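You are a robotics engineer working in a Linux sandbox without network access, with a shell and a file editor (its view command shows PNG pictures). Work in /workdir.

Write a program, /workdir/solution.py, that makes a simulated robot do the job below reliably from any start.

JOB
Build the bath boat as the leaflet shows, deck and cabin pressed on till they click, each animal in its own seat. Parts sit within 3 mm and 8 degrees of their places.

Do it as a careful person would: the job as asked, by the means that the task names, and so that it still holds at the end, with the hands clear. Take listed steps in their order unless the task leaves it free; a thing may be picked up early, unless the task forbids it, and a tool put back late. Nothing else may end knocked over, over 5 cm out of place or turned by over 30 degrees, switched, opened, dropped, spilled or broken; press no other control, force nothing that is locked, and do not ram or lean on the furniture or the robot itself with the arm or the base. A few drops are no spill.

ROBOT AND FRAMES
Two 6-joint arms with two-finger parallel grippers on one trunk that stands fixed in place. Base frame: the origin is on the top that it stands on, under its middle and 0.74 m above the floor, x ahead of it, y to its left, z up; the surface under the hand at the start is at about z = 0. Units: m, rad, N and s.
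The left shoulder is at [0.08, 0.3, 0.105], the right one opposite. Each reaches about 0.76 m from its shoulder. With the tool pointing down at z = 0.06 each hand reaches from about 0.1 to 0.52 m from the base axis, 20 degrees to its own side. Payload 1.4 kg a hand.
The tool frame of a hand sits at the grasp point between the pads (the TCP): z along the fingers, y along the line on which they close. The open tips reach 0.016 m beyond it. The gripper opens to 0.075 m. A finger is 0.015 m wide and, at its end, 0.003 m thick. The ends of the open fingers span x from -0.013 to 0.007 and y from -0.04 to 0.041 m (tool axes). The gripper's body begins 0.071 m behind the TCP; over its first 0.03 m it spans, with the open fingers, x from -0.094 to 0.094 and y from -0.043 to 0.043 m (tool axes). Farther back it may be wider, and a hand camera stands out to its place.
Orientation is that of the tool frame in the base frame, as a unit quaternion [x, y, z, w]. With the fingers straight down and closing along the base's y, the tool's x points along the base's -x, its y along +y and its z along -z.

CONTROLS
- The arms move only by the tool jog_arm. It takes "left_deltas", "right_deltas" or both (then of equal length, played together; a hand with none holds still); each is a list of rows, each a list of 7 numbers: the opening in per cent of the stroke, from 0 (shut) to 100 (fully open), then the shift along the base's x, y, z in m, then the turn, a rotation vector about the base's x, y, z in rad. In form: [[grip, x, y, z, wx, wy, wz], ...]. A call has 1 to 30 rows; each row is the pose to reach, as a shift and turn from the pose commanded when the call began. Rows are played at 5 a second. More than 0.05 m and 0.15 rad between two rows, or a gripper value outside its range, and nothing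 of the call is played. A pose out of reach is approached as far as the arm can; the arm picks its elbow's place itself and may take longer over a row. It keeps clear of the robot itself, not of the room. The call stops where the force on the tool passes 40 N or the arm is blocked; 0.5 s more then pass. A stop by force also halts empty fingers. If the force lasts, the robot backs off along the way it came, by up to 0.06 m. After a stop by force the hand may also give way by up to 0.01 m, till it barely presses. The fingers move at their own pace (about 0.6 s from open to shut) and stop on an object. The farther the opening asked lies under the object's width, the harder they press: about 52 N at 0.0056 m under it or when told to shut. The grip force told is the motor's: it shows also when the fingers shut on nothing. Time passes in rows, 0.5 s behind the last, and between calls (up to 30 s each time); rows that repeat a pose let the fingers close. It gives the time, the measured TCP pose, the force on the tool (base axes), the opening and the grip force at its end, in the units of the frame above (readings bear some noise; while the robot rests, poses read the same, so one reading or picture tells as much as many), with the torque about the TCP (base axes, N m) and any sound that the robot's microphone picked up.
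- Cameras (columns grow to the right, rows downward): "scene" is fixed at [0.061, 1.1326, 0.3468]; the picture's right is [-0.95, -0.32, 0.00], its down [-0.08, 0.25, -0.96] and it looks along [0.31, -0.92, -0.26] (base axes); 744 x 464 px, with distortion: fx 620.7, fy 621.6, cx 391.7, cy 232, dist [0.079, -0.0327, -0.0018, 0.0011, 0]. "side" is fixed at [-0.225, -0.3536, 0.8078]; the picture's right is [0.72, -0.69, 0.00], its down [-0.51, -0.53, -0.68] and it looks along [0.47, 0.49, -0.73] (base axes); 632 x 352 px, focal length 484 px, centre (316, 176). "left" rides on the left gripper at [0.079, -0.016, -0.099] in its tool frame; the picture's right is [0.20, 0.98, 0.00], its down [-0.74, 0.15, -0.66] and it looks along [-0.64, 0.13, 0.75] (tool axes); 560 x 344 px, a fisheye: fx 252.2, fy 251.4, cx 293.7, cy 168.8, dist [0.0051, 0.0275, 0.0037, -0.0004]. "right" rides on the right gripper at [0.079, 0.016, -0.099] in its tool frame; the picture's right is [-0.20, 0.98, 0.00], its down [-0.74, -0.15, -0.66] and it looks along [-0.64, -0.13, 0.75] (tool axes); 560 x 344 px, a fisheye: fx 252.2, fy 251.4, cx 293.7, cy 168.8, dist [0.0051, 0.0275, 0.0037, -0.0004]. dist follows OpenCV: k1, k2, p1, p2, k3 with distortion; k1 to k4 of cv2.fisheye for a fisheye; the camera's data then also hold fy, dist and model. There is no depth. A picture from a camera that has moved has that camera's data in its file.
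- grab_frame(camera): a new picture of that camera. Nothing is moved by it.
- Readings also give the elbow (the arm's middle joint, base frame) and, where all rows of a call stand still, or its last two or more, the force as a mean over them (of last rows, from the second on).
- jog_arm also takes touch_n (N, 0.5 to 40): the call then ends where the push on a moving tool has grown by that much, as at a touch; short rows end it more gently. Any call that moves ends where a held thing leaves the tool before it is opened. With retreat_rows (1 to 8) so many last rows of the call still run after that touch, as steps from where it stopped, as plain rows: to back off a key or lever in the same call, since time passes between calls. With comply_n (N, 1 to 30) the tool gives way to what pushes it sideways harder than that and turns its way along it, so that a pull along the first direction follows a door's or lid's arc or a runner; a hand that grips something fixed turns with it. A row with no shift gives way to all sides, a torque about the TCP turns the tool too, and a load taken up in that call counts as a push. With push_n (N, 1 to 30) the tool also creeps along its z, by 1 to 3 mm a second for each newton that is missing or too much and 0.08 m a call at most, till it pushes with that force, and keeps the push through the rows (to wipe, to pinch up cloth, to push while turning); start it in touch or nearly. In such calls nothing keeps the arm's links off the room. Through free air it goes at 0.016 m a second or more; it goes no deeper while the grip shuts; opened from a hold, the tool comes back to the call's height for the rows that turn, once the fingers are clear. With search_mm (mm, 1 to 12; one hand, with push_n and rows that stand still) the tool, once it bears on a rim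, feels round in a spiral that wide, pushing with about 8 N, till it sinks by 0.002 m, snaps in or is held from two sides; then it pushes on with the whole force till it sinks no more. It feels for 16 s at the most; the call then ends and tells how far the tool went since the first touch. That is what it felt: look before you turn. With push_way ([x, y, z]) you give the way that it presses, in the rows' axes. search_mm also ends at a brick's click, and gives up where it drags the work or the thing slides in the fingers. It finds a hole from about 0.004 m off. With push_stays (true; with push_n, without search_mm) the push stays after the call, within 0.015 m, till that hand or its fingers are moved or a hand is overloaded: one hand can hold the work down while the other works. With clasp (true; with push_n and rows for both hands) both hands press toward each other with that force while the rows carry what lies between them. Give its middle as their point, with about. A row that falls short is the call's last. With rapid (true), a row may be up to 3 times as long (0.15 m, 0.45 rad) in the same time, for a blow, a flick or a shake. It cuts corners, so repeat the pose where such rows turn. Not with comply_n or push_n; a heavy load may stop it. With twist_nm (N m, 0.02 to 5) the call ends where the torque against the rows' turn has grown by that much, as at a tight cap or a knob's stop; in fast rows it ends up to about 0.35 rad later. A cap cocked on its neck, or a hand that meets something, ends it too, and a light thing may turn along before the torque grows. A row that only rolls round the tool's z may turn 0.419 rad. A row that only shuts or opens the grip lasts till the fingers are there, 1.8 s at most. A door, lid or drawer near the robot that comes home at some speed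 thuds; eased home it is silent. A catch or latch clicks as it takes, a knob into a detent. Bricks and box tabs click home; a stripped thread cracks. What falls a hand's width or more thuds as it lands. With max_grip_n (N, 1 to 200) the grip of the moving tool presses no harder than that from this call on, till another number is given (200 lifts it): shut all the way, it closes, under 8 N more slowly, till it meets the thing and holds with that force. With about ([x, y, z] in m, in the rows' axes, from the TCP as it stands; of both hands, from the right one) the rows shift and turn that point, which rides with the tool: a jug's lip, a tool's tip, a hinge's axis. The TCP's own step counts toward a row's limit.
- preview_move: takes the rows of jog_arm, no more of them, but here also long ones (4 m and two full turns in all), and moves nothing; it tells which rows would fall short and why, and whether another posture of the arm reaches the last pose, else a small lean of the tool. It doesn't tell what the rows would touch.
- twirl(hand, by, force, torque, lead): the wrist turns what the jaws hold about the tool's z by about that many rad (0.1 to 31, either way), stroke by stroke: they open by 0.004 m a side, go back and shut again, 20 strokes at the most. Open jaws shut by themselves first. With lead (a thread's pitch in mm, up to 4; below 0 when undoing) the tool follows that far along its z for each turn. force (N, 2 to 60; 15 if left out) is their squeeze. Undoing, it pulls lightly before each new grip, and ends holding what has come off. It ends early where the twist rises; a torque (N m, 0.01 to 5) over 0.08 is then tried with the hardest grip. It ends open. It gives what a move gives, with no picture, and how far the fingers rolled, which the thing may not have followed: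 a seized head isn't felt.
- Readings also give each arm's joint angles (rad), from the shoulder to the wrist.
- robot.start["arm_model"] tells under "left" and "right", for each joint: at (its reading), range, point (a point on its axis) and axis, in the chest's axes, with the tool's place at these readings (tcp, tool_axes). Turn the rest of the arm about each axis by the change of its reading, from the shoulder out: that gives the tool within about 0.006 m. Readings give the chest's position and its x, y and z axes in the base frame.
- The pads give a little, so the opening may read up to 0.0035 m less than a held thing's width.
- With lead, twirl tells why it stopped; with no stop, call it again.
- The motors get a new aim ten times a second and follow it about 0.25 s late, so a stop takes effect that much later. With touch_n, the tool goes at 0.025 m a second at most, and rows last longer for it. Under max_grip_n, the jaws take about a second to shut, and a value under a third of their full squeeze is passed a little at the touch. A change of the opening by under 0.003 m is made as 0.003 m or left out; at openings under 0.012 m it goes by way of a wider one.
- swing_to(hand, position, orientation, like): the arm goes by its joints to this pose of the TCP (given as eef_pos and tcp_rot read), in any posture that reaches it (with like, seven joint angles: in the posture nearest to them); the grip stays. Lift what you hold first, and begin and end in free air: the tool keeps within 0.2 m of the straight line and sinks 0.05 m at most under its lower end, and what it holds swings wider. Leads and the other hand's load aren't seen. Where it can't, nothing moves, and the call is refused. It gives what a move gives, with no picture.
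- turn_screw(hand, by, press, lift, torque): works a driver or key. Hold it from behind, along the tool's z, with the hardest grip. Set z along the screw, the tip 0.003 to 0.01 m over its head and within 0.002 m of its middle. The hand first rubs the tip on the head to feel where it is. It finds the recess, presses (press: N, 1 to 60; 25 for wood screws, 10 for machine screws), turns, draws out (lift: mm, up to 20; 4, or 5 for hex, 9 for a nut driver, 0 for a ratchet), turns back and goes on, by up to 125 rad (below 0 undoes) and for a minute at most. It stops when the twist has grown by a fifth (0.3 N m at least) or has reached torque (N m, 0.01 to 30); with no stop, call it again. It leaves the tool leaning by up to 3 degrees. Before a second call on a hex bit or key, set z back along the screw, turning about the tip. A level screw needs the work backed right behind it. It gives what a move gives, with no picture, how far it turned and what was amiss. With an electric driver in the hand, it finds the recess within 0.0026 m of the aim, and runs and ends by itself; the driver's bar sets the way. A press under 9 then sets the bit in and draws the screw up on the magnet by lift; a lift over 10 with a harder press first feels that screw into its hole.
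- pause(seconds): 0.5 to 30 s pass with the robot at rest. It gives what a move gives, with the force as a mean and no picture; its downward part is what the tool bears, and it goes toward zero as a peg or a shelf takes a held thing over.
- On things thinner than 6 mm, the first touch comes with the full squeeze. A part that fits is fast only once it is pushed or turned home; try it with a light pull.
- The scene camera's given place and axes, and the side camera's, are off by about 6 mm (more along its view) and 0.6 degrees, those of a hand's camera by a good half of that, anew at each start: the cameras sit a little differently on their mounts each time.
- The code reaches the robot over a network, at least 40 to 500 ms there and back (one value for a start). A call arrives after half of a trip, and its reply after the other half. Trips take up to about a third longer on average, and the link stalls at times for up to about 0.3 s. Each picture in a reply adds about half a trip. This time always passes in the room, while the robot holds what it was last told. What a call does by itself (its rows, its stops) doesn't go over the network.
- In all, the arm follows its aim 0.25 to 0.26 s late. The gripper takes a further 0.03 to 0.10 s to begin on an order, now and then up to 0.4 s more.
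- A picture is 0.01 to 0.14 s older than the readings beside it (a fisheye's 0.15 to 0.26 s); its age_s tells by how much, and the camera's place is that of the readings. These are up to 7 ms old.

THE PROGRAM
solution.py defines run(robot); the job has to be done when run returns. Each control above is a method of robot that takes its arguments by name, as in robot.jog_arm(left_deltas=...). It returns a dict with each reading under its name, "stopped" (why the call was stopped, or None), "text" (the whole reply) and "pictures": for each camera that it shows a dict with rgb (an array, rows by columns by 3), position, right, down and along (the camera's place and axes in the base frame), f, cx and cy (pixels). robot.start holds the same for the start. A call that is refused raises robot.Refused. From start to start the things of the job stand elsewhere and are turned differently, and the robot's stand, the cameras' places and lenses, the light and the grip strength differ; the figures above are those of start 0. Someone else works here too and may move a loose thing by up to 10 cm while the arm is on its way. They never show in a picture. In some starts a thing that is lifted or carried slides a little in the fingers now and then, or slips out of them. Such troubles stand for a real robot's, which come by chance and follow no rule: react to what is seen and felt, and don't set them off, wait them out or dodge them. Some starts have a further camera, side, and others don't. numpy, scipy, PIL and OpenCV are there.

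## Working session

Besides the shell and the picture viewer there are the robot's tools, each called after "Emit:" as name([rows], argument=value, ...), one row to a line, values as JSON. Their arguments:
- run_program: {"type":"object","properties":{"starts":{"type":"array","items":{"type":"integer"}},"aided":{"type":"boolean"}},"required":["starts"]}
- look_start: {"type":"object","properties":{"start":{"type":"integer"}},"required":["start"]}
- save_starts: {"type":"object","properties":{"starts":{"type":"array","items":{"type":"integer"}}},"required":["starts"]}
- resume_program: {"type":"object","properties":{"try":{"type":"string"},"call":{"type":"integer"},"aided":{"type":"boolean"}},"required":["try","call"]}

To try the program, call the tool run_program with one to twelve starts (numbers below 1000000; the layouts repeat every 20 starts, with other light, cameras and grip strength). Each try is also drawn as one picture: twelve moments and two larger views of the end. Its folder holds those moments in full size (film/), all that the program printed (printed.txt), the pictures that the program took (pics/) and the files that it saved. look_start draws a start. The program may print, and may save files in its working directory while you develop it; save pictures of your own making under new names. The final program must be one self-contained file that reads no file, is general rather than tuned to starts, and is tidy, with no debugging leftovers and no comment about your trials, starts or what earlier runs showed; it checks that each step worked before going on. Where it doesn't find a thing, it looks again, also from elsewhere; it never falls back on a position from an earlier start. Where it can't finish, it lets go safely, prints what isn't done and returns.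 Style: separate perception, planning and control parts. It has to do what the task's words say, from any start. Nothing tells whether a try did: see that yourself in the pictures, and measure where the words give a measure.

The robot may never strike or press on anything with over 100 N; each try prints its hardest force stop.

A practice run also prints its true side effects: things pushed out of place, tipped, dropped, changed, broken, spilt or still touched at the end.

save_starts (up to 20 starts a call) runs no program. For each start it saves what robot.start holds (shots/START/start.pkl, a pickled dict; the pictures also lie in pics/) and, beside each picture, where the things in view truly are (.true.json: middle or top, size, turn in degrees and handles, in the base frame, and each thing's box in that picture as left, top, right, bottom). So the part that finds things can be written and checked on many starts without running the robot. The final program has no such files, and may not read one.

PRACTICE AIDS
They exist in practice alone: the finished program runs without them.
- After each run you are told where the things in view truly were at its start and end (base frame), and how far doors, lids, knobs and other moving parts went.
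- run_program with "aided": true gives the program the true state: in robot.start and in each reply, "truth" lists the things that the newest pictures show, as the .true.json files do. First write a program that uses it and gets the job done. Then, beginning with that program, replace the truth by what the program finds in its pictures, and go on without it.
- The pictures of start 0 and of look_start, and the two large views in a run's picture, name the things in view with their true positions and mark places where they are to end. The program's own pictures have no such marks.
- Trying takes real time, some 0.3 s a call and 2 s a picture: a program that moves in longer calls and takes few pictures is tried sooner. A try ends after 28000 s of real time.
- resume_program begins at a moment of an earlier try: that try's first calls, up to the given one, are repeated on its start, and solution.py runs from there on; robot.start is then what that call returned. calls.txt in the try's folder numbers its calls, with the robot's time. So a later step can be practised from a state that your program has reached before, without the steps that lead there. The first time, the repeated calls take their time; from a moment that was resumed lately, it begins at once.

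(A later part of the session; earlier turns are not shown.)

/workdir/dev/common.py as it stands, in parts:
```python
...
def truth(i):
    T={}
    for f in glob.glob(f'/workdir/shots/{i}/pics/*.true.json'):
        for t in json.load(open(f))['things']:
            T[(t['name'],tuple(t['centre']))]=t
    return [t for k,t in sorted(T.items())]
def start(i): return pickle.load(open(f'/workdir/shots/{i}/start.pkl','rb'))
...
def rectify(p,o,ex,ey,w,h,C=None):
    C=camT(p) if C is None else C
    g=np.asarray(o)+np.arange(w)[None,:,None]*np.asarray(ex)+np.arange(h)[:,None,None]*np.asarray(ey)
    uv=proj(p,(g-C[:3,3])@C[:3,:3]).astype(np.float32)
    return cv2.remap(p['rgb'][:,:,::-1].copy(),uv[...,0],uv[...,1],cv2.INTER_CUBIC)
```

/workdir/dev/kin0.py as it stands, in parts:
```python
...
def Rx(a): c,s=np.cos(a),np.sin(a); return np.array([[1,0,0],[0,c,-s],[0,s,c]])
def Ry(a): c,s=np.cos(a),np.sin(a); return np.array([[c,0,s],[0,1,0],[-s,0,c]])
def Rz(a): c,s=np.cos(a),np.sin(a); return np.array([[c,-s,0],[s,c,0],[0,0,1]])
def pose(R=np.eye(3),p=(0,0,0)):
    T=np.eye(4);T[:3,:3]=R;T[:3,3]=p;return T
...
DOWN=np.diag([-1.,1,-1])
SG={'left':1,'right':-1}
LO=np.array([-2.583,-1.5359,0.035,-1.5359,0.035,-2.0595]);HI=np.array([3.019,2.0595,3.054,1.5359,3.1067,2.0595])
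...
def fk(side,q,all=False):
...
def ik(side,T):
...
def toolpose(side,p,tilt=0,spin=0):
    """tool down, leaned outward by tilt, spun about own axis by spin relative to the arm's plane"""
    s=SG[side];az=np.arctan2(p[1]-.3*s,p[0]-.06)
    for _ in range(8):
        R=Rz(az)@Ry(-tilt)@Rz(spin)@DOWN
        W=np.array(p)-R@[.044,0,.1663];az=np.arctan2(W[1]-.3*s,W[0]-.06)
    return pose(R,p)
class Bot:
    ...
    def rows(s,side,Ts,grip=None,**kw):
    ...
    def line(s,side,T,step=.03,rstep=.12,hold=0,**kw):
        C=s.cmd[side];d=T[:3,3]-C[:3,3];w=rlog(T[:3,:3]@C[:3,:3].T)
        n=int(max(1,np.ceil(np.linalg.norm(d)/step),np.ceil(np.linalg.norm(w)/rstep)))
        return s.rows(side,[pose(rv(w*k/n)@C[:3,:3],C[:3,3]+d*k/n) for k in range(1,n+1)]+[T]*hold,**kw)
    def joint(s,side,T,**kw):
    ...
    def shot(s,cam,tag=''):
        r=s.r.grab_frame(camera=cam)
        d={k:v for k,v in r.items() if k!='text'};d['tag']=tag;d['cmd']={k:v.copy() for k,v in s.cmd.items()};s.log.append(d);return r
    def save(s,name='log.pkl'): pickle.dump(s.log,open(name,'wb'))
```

View /workdir/dev/v/a.png

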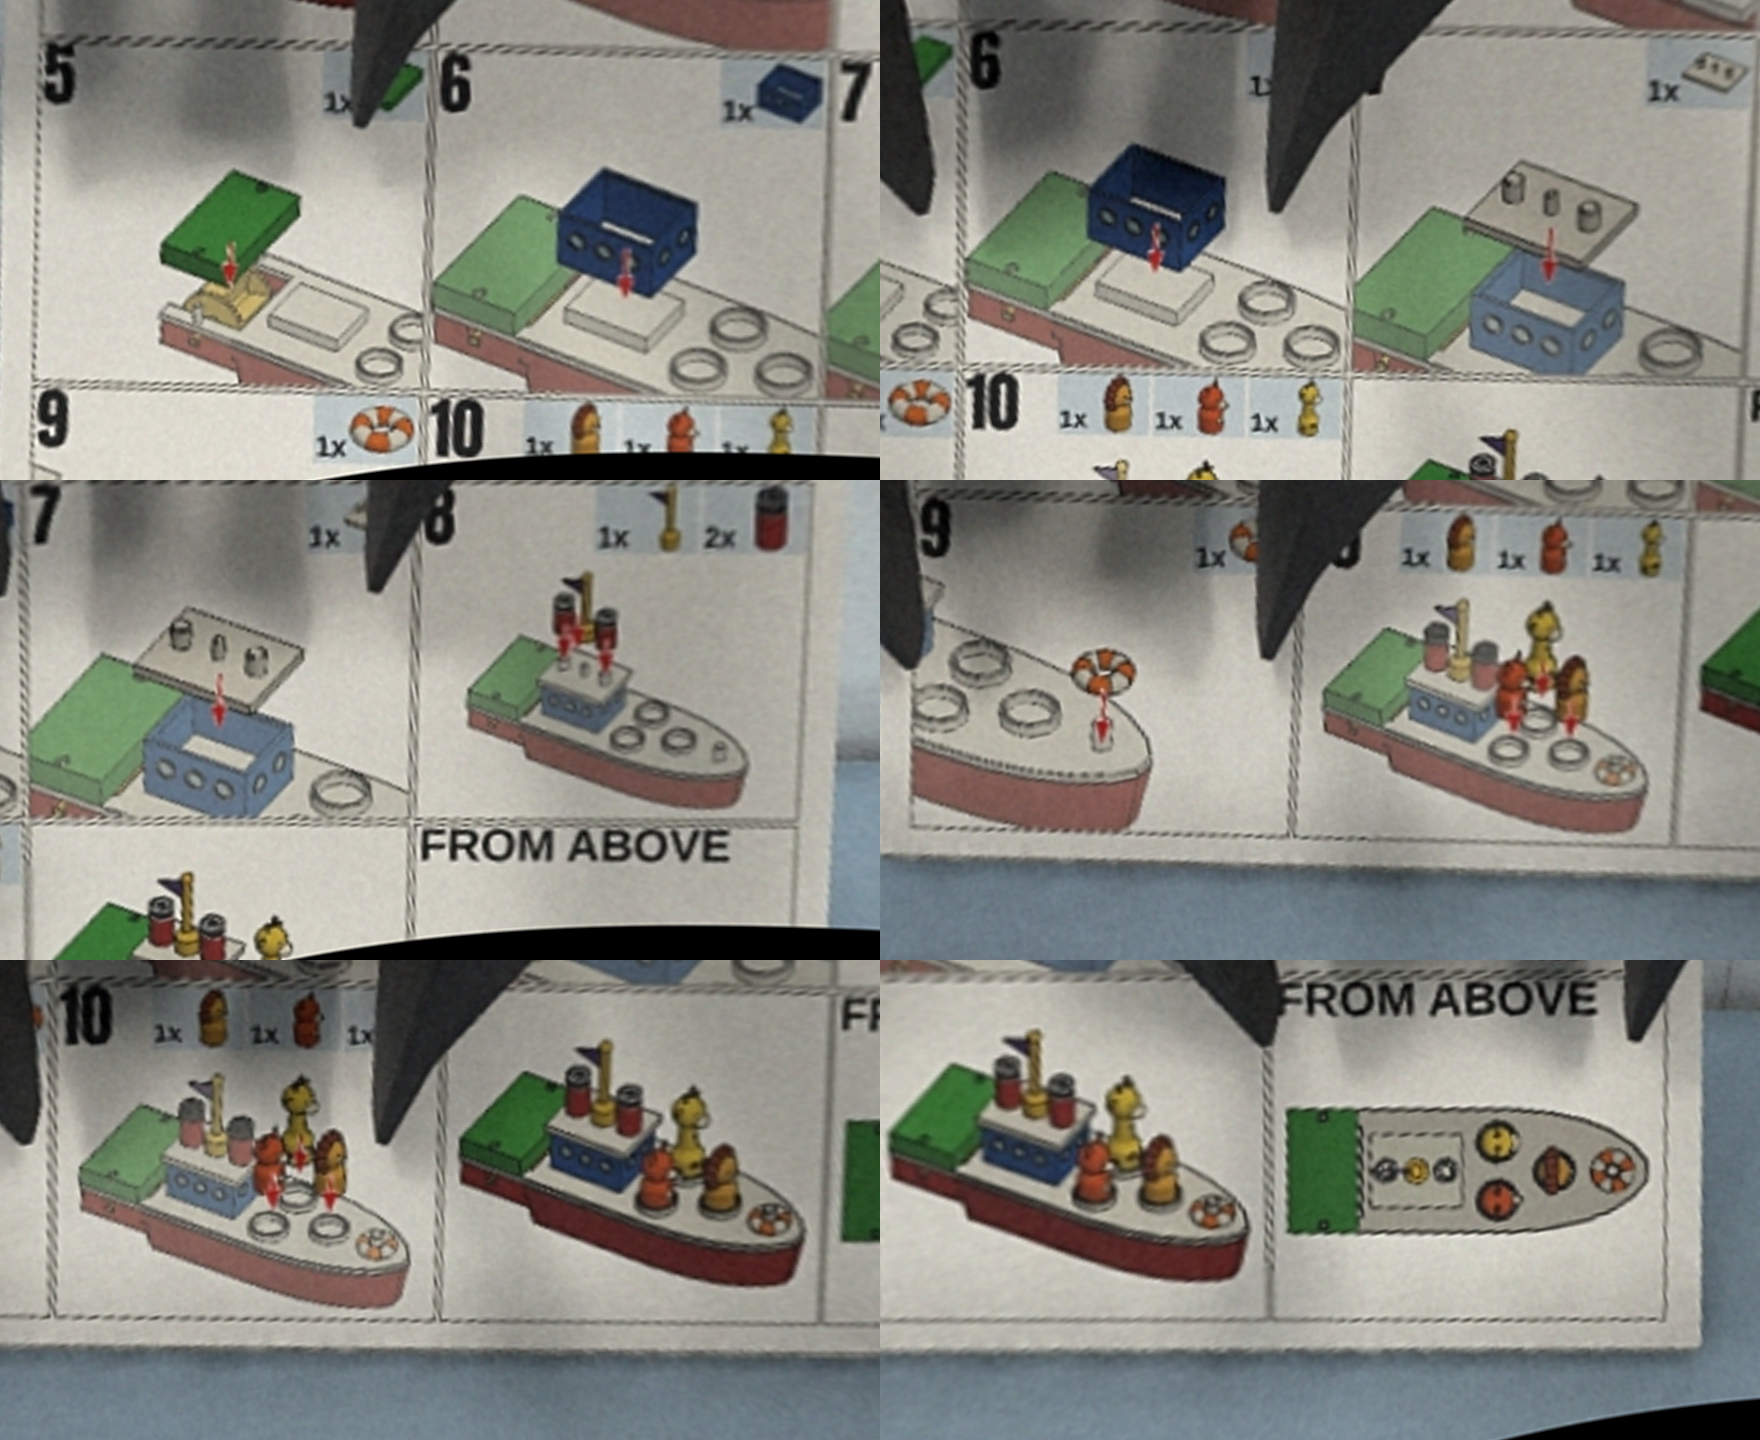

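```bash
cd /workdir/dev; python3 - <<'E'
from common import *
from kin0 import *
ims=[]
for i in range(20):
    lf=[t for t in truth(i) if 'leaflet' in t['name']]
    if not lf: continue
    lf=lf[0];s=start(i)
    F=pose(Rz(np.radians(lf['yaw']+90)),[*lf['centre'][:2],0]);a=np.radians(30);up=F[:3,:3]@np.array([np.sin(a),0,np.cos(a)]);ey=F[:3,1]
    o=(F@[-.0965,0,0,1])[:3];r=.001
    row=[]
    for c in ('scene','side'):
        im=rectify(s['pictures'][c],o+ey*.0+up*.11,-ey*r,-up*r,220,110)
        im=np.clip(im*(190/np.percentile(im,80)),0,255).astype(np.uint8)
        cv2.putText(im,f'{i}',(2,14),0,.5,(255,0,255),1);row.append(im)
    ims.append(np.hstack(row))
ims.append(ims[0]*0)
cv2.imwrite('v/a.png',np.vstack([np.hstack(ims[k:k+4]) for k in range(0,20,4)]))
E
```

```text
(no output)
```

View /workdir/dev/v/a.png

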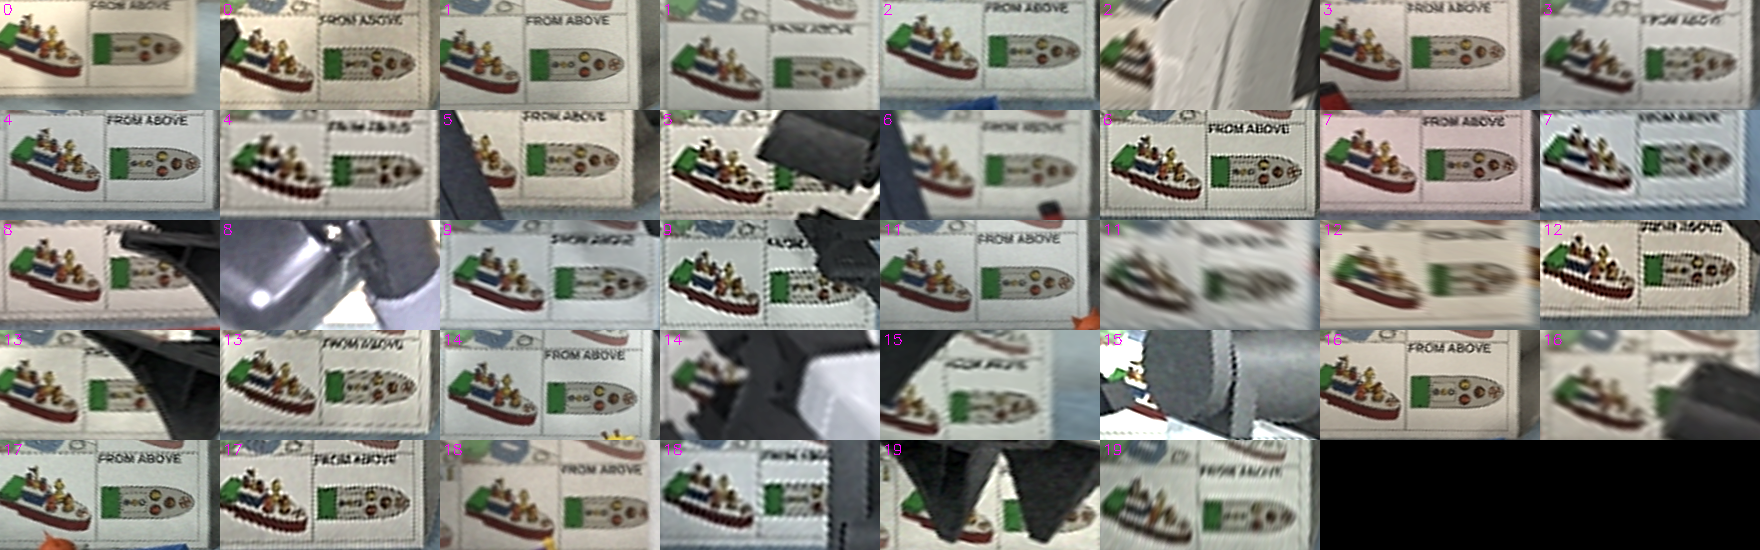

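```bash
cd /workdir
cat dev/kin0.py > solution.py; cat >> solution.py <<'E'
def run(robot):
    b=Bot(robot)
    def rec(cam,tag):
        b.shot(cam,tag);b.log[-1]['read']={k:v for k,v in b.last.items() if k not in('text','pictures','truth')}
    b.line('left',pose(b.cmd['left'][:3,:3],b.cmd['left'][:3,3]+[-.05,0,.03]))
    b.joint('left',toolpose('left',[.35,.62,.3],np.radians(70)))
    b.joint('right',toolpose('right',[.45,-.3,.3],np.radians(70)))
    for g in (100,80,60,40,20,0,100):
        for s in SG:
            b.rows(s,[b.cmd[s]]*4,grip=g);print(s,g,b.last[s+'_width'],b.last[s+'_grip_force']);rec(s,f'open{g}')
    b.joint('left',toolpose('left',[.3,.3,.17],np.radians(15)))
    b.joint('right',toolpose('right',[.3,-.3,.2],np.radians(20)))
    b.joint('left',pose(DOWN,[.25,.15,.15]))
    b.joint('right',toolpose('right',[.2,-.07,.2],np.radians(50)))
    for yaw in (-140,-90,-45,0,45,70):
        T=pose(Rz(np.radians(yaw))@DOWN,[0,0,0]);T[:3,3]=np.array([.3,.1,.15])+T[:3,:3]@[.044,0,0]
        if b.joint('left',T) is not None: rec('right',f'yaw{yaw}')
    b.joint('right',toolpose('right',[.3,-.3,.2],np.radians(20)))
    # friction: step each joint's command slowly up and down
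    T0=toolpose('left',[.36,.25,.12],0);b.joint('left',T0);q0=ik('left',T0)
    data=[]
    for j in range(6):
        seq=list(np.arange(0,9))+list(np.arange(7,-9,-1))+list(np.arange(-7,1))
        for k in seq:
            q=q0.copy();q[j]+=k*.006
            r=b.rows('left',[fk('left',q)])
            data.append((j,q,b.q('left'),b.T('left'),r['left_wrist_force'],r['left_wrist_torque']))
    pickle.dump(data,open('fr.pkl','wb'))
    b.save()
E
```

```text
(no output)
```

Emit:
run_program(starts=[13])

```text
start 13: the program ran to its end; ended at 222 s after 247 calls; force stops 0; side effects: none; picture: runs/004_start13/film.png
truly, at the start (base frame, m): boat hull middle [0.366, 0.29, 0.02], turned -90.0 degrees; ballast weight middle [0.283, 0.324, 0.008], turned -125.0 degrees; paddle wheel middle [0.316, 0.517, 0.022], turned -106.0 degrees; wheel hood middle [0.276, -0.201, 0.008], turned -27.0 degrees; cabin roof middle [0.292, 0.636, 0.012], turned 140.0 degrees; boat funnel middle [0.447, 0.079, 0.017], turned -169.0 degrees; boat funnel middle [0.428, 0.124, 0.017], turned 81.0 degrees; flag mast middle [0.464, 0.195, 0.034], turned -58.0 degrees; toy lifebuoy middle [0.22, 0.401, 0.005], turned -35.0 degrees; toy lion middle [0.498, -0.014, 0.026], turned 169.0 degrees; toy giraffe middle [0.202, 0.058, 0.035], turned 45.0 degrees; toy fox middle [0.302, 0.124, 0.027], turned 39.0 degrees; boat deck middle [0.477, 0.473, 0.013], turned -89.0 degrees; boat cabin middle [0.331, 0.052, 0.017], turned 99.0 degrees; boat leaflet middle [0.664, 0.271, 0.133], turned -88.0 degrees
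truly, at the end (base frame, m): boat hull middle [0.366, 0.29, 0.02], turned -90.0 degrees; ballast weight middle [0.283, 0.324, 0.008], turned -125.0 degrees; paddle wheel middle [0.316, 0.517, 0.022], turned -106.0 degrees; wheel hood middle [0.276, -0.201, 0.008], turned -27.0 degrees; cabin roof middle [0.292, 0.636, 0.012], turned 140.0 degrees; boat funnel middle [0.447, 0.079, 0.017], turned -169.0 degrees; boat funnel middle [0.428, 0.124, 0.017], turned 81.0 degrees; flag mast middle [0.464, 0.195, 0.034], turned -58.0 degrees; toy lifebuoy middle [0.22, 0.401, 0.005], turned -35.0 degrees; toy lion middle [0.498, -0.014, 0.026], turned 169.0 degrees; toy giraffe middle [0.202, 0.058, 0.035], turned 45.0 degrees; toy fox middle [0.302, 0.124, 0.027], turned 39.0 degrees; boat deck middle [0.477, 0.473, 0.013], turned -89.0 degrees; boat cabin middle [0.331, 0.052, 0.017], turned 99.0 degrees; boat leaflet middle [0.664, 0.271, 0.133], turned -88.0 degrees
left 100 0.075 0.0
right 100 0.075 0.1
left 80 0.06 0.1
right 80 0.06 0.0
left 60 0.0451 0.1
right 60 0.0451 0.0
left 40 0.0299 0.0
right 40 0.0299 0.0
left 20 0.015 0.2
right 20 0.015 0.1
left 0 0.0 38.6
right 0 0.0 39.3
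left 100 0.0743 0.1
right 100 0.075 0.0
```

```bash
cd /workdir/dev; python3 - <<'E'
from common import *
from kin0 import *
L=pickle.load(open('../runs/004_start13/log.pkl','rb'))
g=lambda l:np.clip(255*(list(l['pictures'].values())[0]['rgb'][:,:,::-1]/160.)**.7,0,255).astype(np.uint8)
ims=[g(L[k]) for k in (0,6,10)]+[cv2.rotate(g(l),cv2.ROTATE_180) for l in L[14:]]
while len(ims)<9: ims.append(ims[0]*0)
cv2.imwrite('v/a.png',np.vstack([np.hstack(ims[k:k+3]) for k in (0,3,6)]))
D=pickle.load(open('../runs/004_start13/fr.pkl','rb'))
for j in range(6):
    d=[x for x in D if x[0]==j]
    print(j,'cmd ',' '.join('%4.0f'%(1000*(x[1][j]-d[0][1][j])) for x in d))
    print(j,'meas',' '.join('%4.0f'%(1000*(x[2][j]-d[0][1][j])) for x in d))
print(D[0][1])
E
```

```text
0 cmd     0    6   12   18   24   30   36   42   48   42   36   30   24   18   12    6    0   -6  -12  -18  -24  -30  -36  -42  -48  -42  -36  -30  -24  -18  -12   -6    0
0 meas    4    8   10   13   20   25   29   37   43   43   39   37   32   25   22   15    6    4   -4  -10  -15  -24  -25  -32  -38  -38  -36  -32  -27  -22  -15  -10   -4
1 cmd     0    6   12   18   24   30   36   42   48   42   36   30   24   18   12    6    0   -6  -12  -18  -24  -30  -36  -42  -48  -42  -36  -30  -24  -18  -12   -6    0
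1 meas   -9   -9   -6    6    8   12   15   27   29   29   29   29   29   29   29   27   27   20   10   10    5   -8   -9  -20  -21  -21  -21  -21  -21  -21  -21  -20  -20
2 cmd     0    6   12   18   24   30   36   42   48   42   36   30   24   18   12    6    0   -6  -12  -18  -24  -30  -36  -42  -48  -42  -36  -30  -24  -18  -12   -6    0
2 meas    1    1    1    3    7   19   24   26   35   36   36   36   35   31   28   19   15    5    1   -4   -9  -21  -23  -32  -33  -33  -33  -33  -33  -28  -21  -19   -9
3 cmd     0    6   12   18   24   30   36   42   48   42   36   30   24   18   12    6    0   -6  -12  -18  -24  -30  -36  -42  -48  -42  -36  -30  -24  -18  -12   -6    0
3 meas    4    4    6   13   18   25   27   34   39   44   44   39   39   32   27   21   16    9    7  -10  -15  -19  -26  -31  -34  -34  -34  -34  -34  -24  -24  -12  -10
4 cmd     0    6   12   18   24   30   36   42   48   42   36   30   24   18   12    6    0   -6  -12  -18  -24  -30  -36  -42  -48  -42  -36  -30  -24  -18  -12   -6    0
4 meas    2    2    3    5   14   17   26   28   36   36   35   35   33   33   26   21   14    9    2   -5  -11  -16  -21  -28  -35  -35  -33  -33  -32  -30  -26  -23  -18
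5 cmd     0    6   12   18   24   30   36   42   48   42   36   30   24   18   12    6    0   -6  -12  -18  -24  -30  -36  -42  -48  -42  -36  -30  -24  -18  -12   -6    0
5 meas    3    5    5    7   14   17   21   30   38   38   38   38   38   31   24   19   12    9    3   -3  -10  -17  -24  -28  -33  -33  -33  -33  -31  -26  -24  -16   -9
[0.1651 0.2917 1.5096 1.3403 1.5708 0.    ]
```

View /workdir/dev/v/a.png

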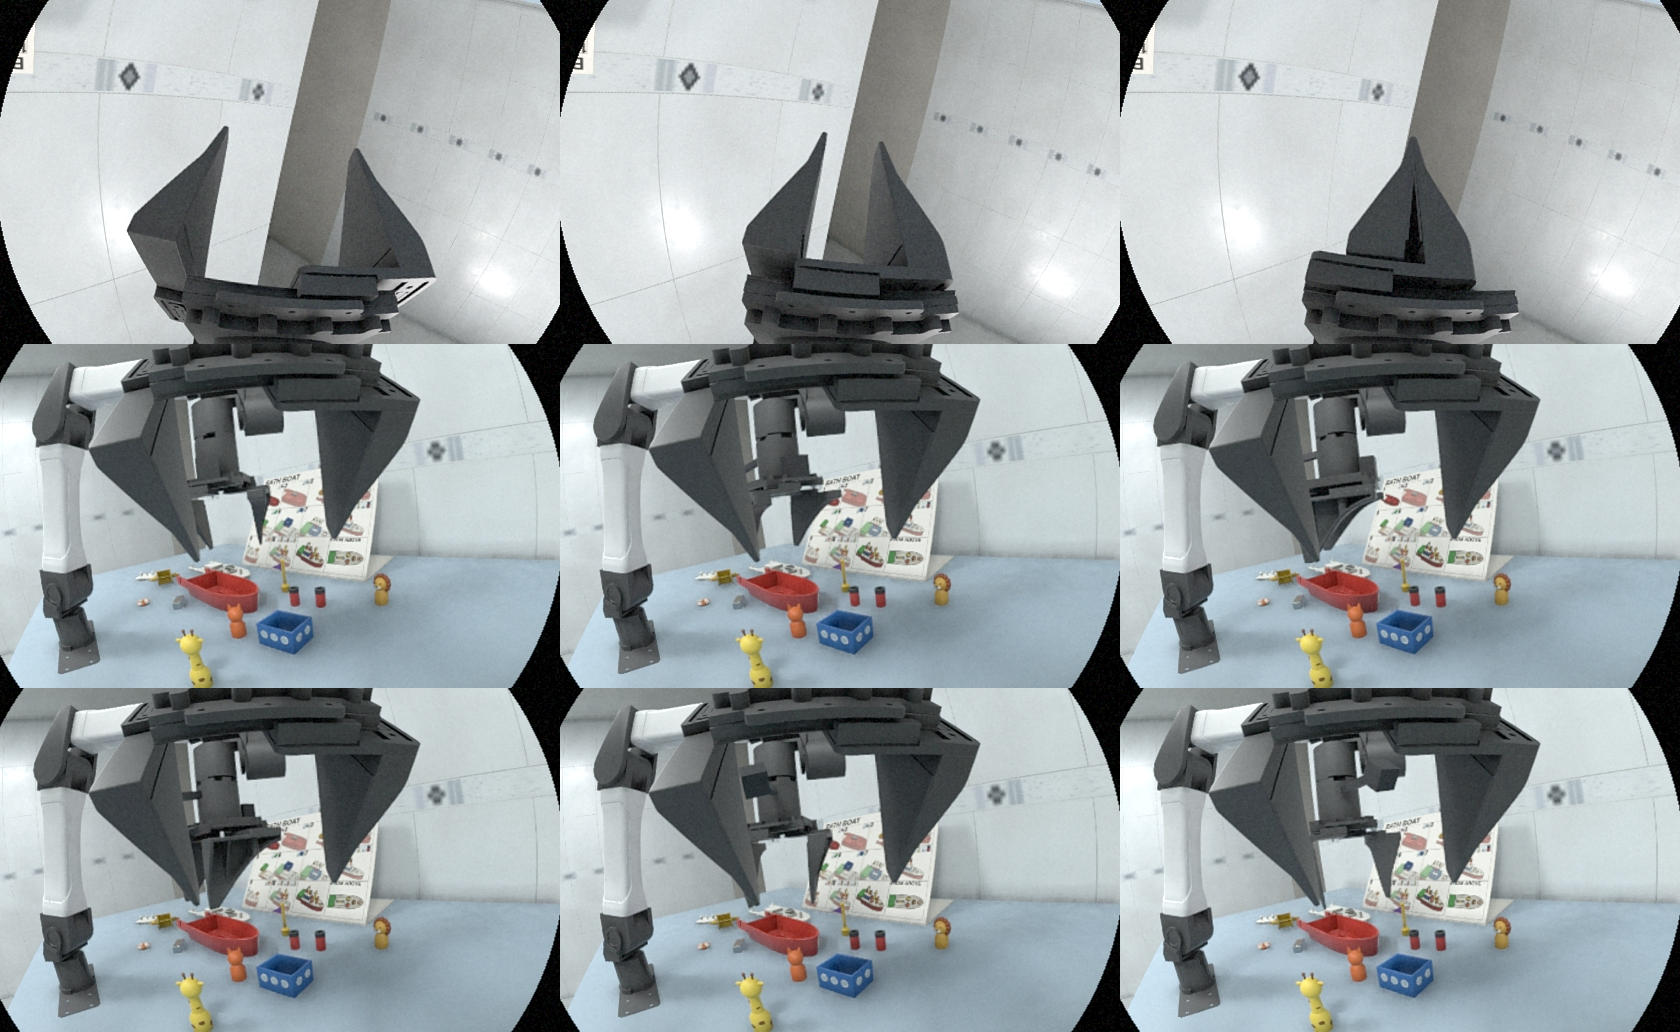

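```bash
cd /workdir; cat > dev/collect.py <<'E'
def grip_pts(w=.075):
    P=[]
    for s in (1,-1):
        for t in np.linspace(0,1,7):
            z=.016-.087*t
            for x in np.linspace(-.01-.084*t**1.5,.007,4):
                for y in (0,.003+.028*t): P.append([x,s*(w/2+y),z])
    for x in np.linspace(-.1,.015,6):
        for y in np.linspace(-.055,.055,5):
            for z in (-.071,-.1): P.append([x,y,z])
    for x in (.03,.06,.08,.1):
        for y in (-.035,0,.035):
            for z in (-.085,-.125): P.append([x,y,z])
    for z in (-.13,-.17,-.21):
        for x in (-.12,-.08,-.044,0):
            for y in (-.04,0,.04): P.append([x,y,z])
    return np.array(P)
GP=grip_pts()
def clear(side,T,things,m=.02):
    P=GP@T[:3,:3].T+T[:3,3]
    if P[:,2].min()<m: return False
    if np.any((np.hypot(P[:,0]-.06,abs(P[:,1])-.3)<.09)&(P[:,2]<.25)): return False
    if np.any((np.hypot(P[:,0],P[:,1])<.08)): return False
    for t in things:
        L=(P-t['centre'])@Rz(np.radians(t['yaw']))
        ins=np.all(abs(L)<np.array(t['size'])/2+m,1)
        if 'leaflet' in t['name']: ins&=(L[:,1]+.0965+m*1.5>(L[:,2]+.133)*.57)
        if ins.any(): return False
    return True
def path_ok(side,qa,qb,things,m=.016):
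    n=int(abs(qa-qb).max()/.04)+2
    return all(clear(side,fk(side,qa+(qb-qa)*k/n),things,m) for k in range(1,n+1))
def safe_go(b,side,T,things,rng):
    qa=ik(side,b.cmd[side]);qb=ik(side,T)
    if qa is None: qa=b.q(side)
    if path_ok(side,qa,qb,things): b.joint(side,T);return True
    for _ in range(150):
        v=[]
        for q in (qa,qb):
            u=q+np.array([0,-.3,0,0,0,0])*rng.uniform(0,1.5)+rng.normal(0,.08,6)
            v.append(np.clip(u,LO+.05,HI-.05))
        if path_ok(side,qa,v[0],things) and path_ok(side,v[1],qb,things) and path_ok(side,v[0],v[1],things):
            for q in v+[qb]: b.joint(side,fk(side,q))
            return True
    return False
def collect(robot,jobs,nv=12):
    b=Bot(robot);things=robot.start['truth'];rng=np.random.default_rng(0)
    for side,name,off,n in jobs:
        t=[t for t in things if name in t['name']][0]
        c=np.array(t['centre'])+Rz(np.radians(t['yaw']))@np.array(off)
        C=[]
        for _ in range(2500):
            pt=np.array([rng.uniform(.025,.05),rng.uniform(-.015,.015),rng.uniform(-.035,.07)])
            R=Rz(rng.uniform(-np.pi,np.pi))@Ry(-rng.uniform(-.35,1.0))@Rx(rng.normal(0,.35))@DOWN
            T=pose(R,c-R@pt);q=ik(side,T)
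            if q is None or np.any(q<LO+.06) or np.any(q>HI-.06) or not clear(side,T,things): continue
            d=R@(np.array([.079,-.016*SG[side],-.099])-pt);C.append((T,q,d/np.linalg.norm(d),np.linalg.norm(d)))
        if not C: print('none',name);continue
        D=np.array([x[2] for x in C]);dist=np.array([x[3] for x in C]);near=np.ones(len(C));pick=[]
        for k in range(n):
            i=np.argmax(near-5*dist);pick.append(C[i]);near=np.minimum(near,np.linalg.norm(D-D[i],axis=1));near[i]=-9
        while pick:
            q=b.q(side);i=np.argmin([abs(x[1]-q).max() for x in pick]);T=pick.pop(i)[0]
            if safe_go(b,side,T,things,rng):
                b.rows(side,[T]);b.shot(side,name);b.log[-1]['read']={k:v for k,v in b.last.items() if k not in('text','pictures','truth')}
    b.save()
E
cat dev/kin0.py dev/collect.py > solution.py; cat >> solution.py <<'E'
def run(robot):
    Z=(0,0,0)
    collect(robot,[('left','hull',(-.1,0,.01),10),('left','hull',Z,8),('left','hull',(.09,0,.01),8),('left','deck',(-.09,0,0),10),('left','deck',(.07,0,0),10),('left','paddle',Z,10),('left','roof',Z,10),('left','buoy',Z,6),('left','weight',Z,6),
      ('left','mast',Z,10),('left','funnel',Z,8),('left','lion',Z,10),('left','cabin',Z,10),('left','fox',Z,10),('left','giraffe',Z,10),('right','hood',Z,10)])
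E
```

```text
(no output)
```

Emit:
run_program(starts=[13,19], aided=true)

```text
start 13: the program ran to its end; ended at 630 s after 562 calls; force stops 0; side effects: none; picture: runs/005_start13/film.png
truly, at the start (base frame, m): boat hull middle [0.366, 0.29, 0.02], turned -90.0 degrees; ballast weight middle [0.283, 0.324, 0.008], turned -125.0 degrees; paddle wheel middle [0.316, 0.517, 0.022], turned -106.0 degrees; wheel hood middle [0.276, -0.201, 0.008], turned -27.0 degrees; cabin roof middle [0.292, 0.636, 0.012], turned 140.0 degrees; boat funnel middle [0.447, 0.079, 0.017], turned -169.0 degrees; boat funnel middle [0.428, 0.124, 0.017], turned 81.0 degrees; flag mast middle [0.464, 0.195, 0.034], turned -58.0 degrees; toy lifebuoy middle [0.22, 0.401, 0.005], turned -35.0 degrees; toy lion middle [0.498, -0.014, 0.026], turned 169.0 degrees; toy giraffe middle [0.202, 0.058, 0.035], turned 45.0 degrees; toy fox middle [0.302, 0.124, 0.027], turned 39.0 degrees; boat deck middle [0.477, 0.473, 0.013], turned -89.0 degrees; boat cabin middle [0.331, 0.052, 0.017], turned 99.0 degrees; boat leaflet middle [0.664, 0.271, 0.133], turned -88.0 degrees
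truly, at the end (base frame, m): boat hull middle [0.366, 0.29, 0.02], turned -90.0 degrees; ballast weight middle [0.283, 0.324, 0.008], turned -125.0 degrees; paddle wheel middle [0.316, 0.517, 0.022], turned -106.0 degrees; wheel hood middle [0.276, -0.201, 0.008], turned -27.0 degrees; cabin roof middle [0.292, 0.636, 0.012], turned 140.0 degrees; boat funnel middle [0.447, 0.079, 0.017], turned -169.0 degrees; boat funnel middle [0.428, 0.124, 0.017], turned 81.0 degrees; flag mast middle [0.464, 0.195, 0.034], turned -58.0 degrees; toy lifebuoy middle [0.22, 0.401, 0.005], turned -35.0 degrees; toy lion middle [0.498, -0.014, 0.026], turned 169.0 degrees; toy giraffe middle [0.202, 0.058, 0.035], turned 45.0 degrees; toy fox middle [0.302, 0.124, 0.027], turned 39.0 degrees; boat deck middle [0.455, 0.528, 0.013], turned -91.0 degrees; boat cabin middle [0.331, 0.052, 0.017], turned 99.0 degrees; boat leaflet middle [0.664, 0.271, 0.133], turned -88.0 degrees

start 19: the program crashed; ended at 310 s after 271 calls; force stops 1, the hardest at 49 N; side effects: none; picture: runs/005_start19/film.png
truly, at the start (base frame, m): boat hull middle [0.371, 0.185, 0.02], turned -90.0 degrees; ballast weight middle [0.429, -0.202, 0.008], turned 45.0 degrees; paddle wheel middle [0.211, 0.255, 0.022], turned 73.0 degrees; wheel hood middle [0.212, -0.205, 0.008], turned 144.0 degrees; cabin roof middle [0.309, 0.428, 0.012], turned -30.0 degrees; boat funnel middle [0.228, 0.192, 0.017], turned 52.0 degrees; boat funnel middle [0.522, -0.107, 0.017], turned -35.0 degrees; flag mast middle [0.481, -0.05, 0.034], turned -58.0 degrees; toy lifebuoy middle [0.242, 0.517, 0.005], turned 71.0 degrees; toy lion middle [0.579, -0.139, 0.026], turned -97.0 degrees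; toy giraffe middle [0.51, 0.006, 0.035], turned -17.0 degrees; toy fox middle [0.355, 0.011, 0.027], turned -49.0 degrees; boat deck middle [0.486, 0.381, 0.013], turned -90.0 degrees; boat cabin middle [0.222, 0.076, 0.017], turned 105.0 degrees; boat leaflet middle [0.651, 0.188, 0.133], turned -89.0 degrees
truly, at the end (base frame, m): boat hull middle [0.371, 0.185, 0.02], turned -90.0 degrees; ballast weight middle [0.429, -0.202, 0.008], turned 45.0 degrees; paddle wheel middle [0.211, 0.255, 0.022], turned 73.0 degrees; wheel hood middle [0.212, -0.205, 0.008], turned 144.0 degrees; cabin roof middle [0.309, 0.428, 0.012], turned -30.0 degrees; boat funnel middle [0.228, 0.192, 0.017], turned 52.0 degrees; boat funnel middle [0.522, -0.107, 0.017], turned -35.0 degrees; flag mast middle [0.481, -0.05, 0.034], turned -58.0 degrees; toy lifebuoy middle [0.242, 0.517, 0.005], turned 71.0 degrees; toy lion middle [0.579, -0.139, 0.026], turned -97.0 degrees; toy giraffe middle [0.51, 0.006, 0.035], turned -17.0 degrees; toy fox middle [0.355, 0.011, 0.027], turned -49.0 degrees; boat deck middle [0.486, 0.381, 0.013], turned -90.0 degrees; boat cabin middle [0.222, 0.076, 0.017], turned 105.0 degrees; boat leaflet middle [0.651, 0.188, 0.133], turned -89.0 degrees
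STOP stopped in row 2 (left hand): the force on the tool passed its limit at 49 N (the readings are from after the stop); the commanded pose is now the measured one
Traceback (most recent call last):
  File "solution.py", line 148, in run
    collect(robot,[('left','hull',(-.1,0,.01),10),('left','hull',Z,8),('left','hull',(.09,0,.01),8),('left','deck',(-.09,0,0),10),('left','deck',(.07,0,0),10),('left','paddle',Z,10),('left','roof',Z,10),('left','buoy',Z,6),('left','weight',Z,6),
    ~~~~~~~^^^^^^^^^^^^^^^^^^^^^^^^^^^^^^^^^^^^^^^^^^^^^^^^^^^^^^^^^^^^^^^^^^^^^^^^^^^^^^^^^^^^^^^^^^^^^^^^^^^^^^^^^^^^^^^^^^^^^^^^^^^^^^^^^^^^^^^^^^^^^^^^^^^^^^^^^^^^^^^^^^^^^^^^^^^^^^^^^^^^^^^^^^^^^^^^^^^^^^^^^^^^^^^^^^^^^^^^^^^^^^^^^^^^^^^^^^
  File "solution.py", line 144, in collect
    b.rows(side,[T]);b.shot(side,name);b.log[-1]['read']={k:v for k,v in b.last.items() if k not in('text','pictures','truth')}
    ~~~~~~^^^^^^^^^^
  File "solution.py", line 58, in rows
    s.last=s.r.jog_arm(**{side+'_deltas':rows},**kw);s.cmd[side]=ch[-1]
           ~~~~~~~~~~~^^^^^^^^^^^^^^^^^^^^^^^^^^^^^^
Refused: row 1 steps farther than a row can; nothing moved
```

```bash
cd /workdir/dev; ls ../runs/005_start19/film; python3 - <<'E'
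from common import *
from kin0 import *
L=pickle.load(open('../runs/005_start13/log.pkl','rb'))
prev=None
for i,l in enumerate(L):
    d=[t for t in l['truth'] if 'deck' in t['name']]
    if d and d[0]['centre']!=prev: prev=d[0]['centre'];print(i,l['tag'],prev,l['read']['time_s'],l['read']['left_eef_pos'])
import collections;print(collections.Counter(l['tag'] for l in L))
def sheet(tag,idx=None,cols=3):
    ims=[list(l['pictures'].values())[0]['rgb'][:,:,::-1] for l in L if l['tag']==tag]
    if idx: ims=[ims[i] for i in idx]
    ims=[cv2.rotate(np.clip(255*(i/190.)**.8,0,255).astype(np.uint8)[:230,40:540],cv2.ROTATE_180) for i in ims]
    while len(ims)%cols: ims.append(ims[0]*0)
    return np.vstack([np.hstack(ims[k:k+cols]) for k in range(0,len(ims),cols)])
cv2.imwrite('v/a.png',sheet('hull',range(24),4))
E
```

```text
00_0s.png
01_20s.png
02_46s.png
03_62s.png
04_84s.png
05_100s.png
06_126s.png
07_147s.png
08_184s.png
09_219s.png
10_274s.png
11_310s.png
0 hull [0.477, 0.473, 0.013] 2.5 [0.3994, 0.4139, 0.0764]
26 deck [0.455, 0.528, 0.013] 104.7 [0.4663, 0.5638, 0.0816]
Counter({'hull': 26, 'deck': 20, 'paddle': 10, 'roof': 10, 'mast': 10, 'lion': 10, 'cabin': 10, 'fox': 10, 'giraffe': 10, 'hood': 10, 'funnel': 8, 'buoy': 6, 'weight': 6})
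```

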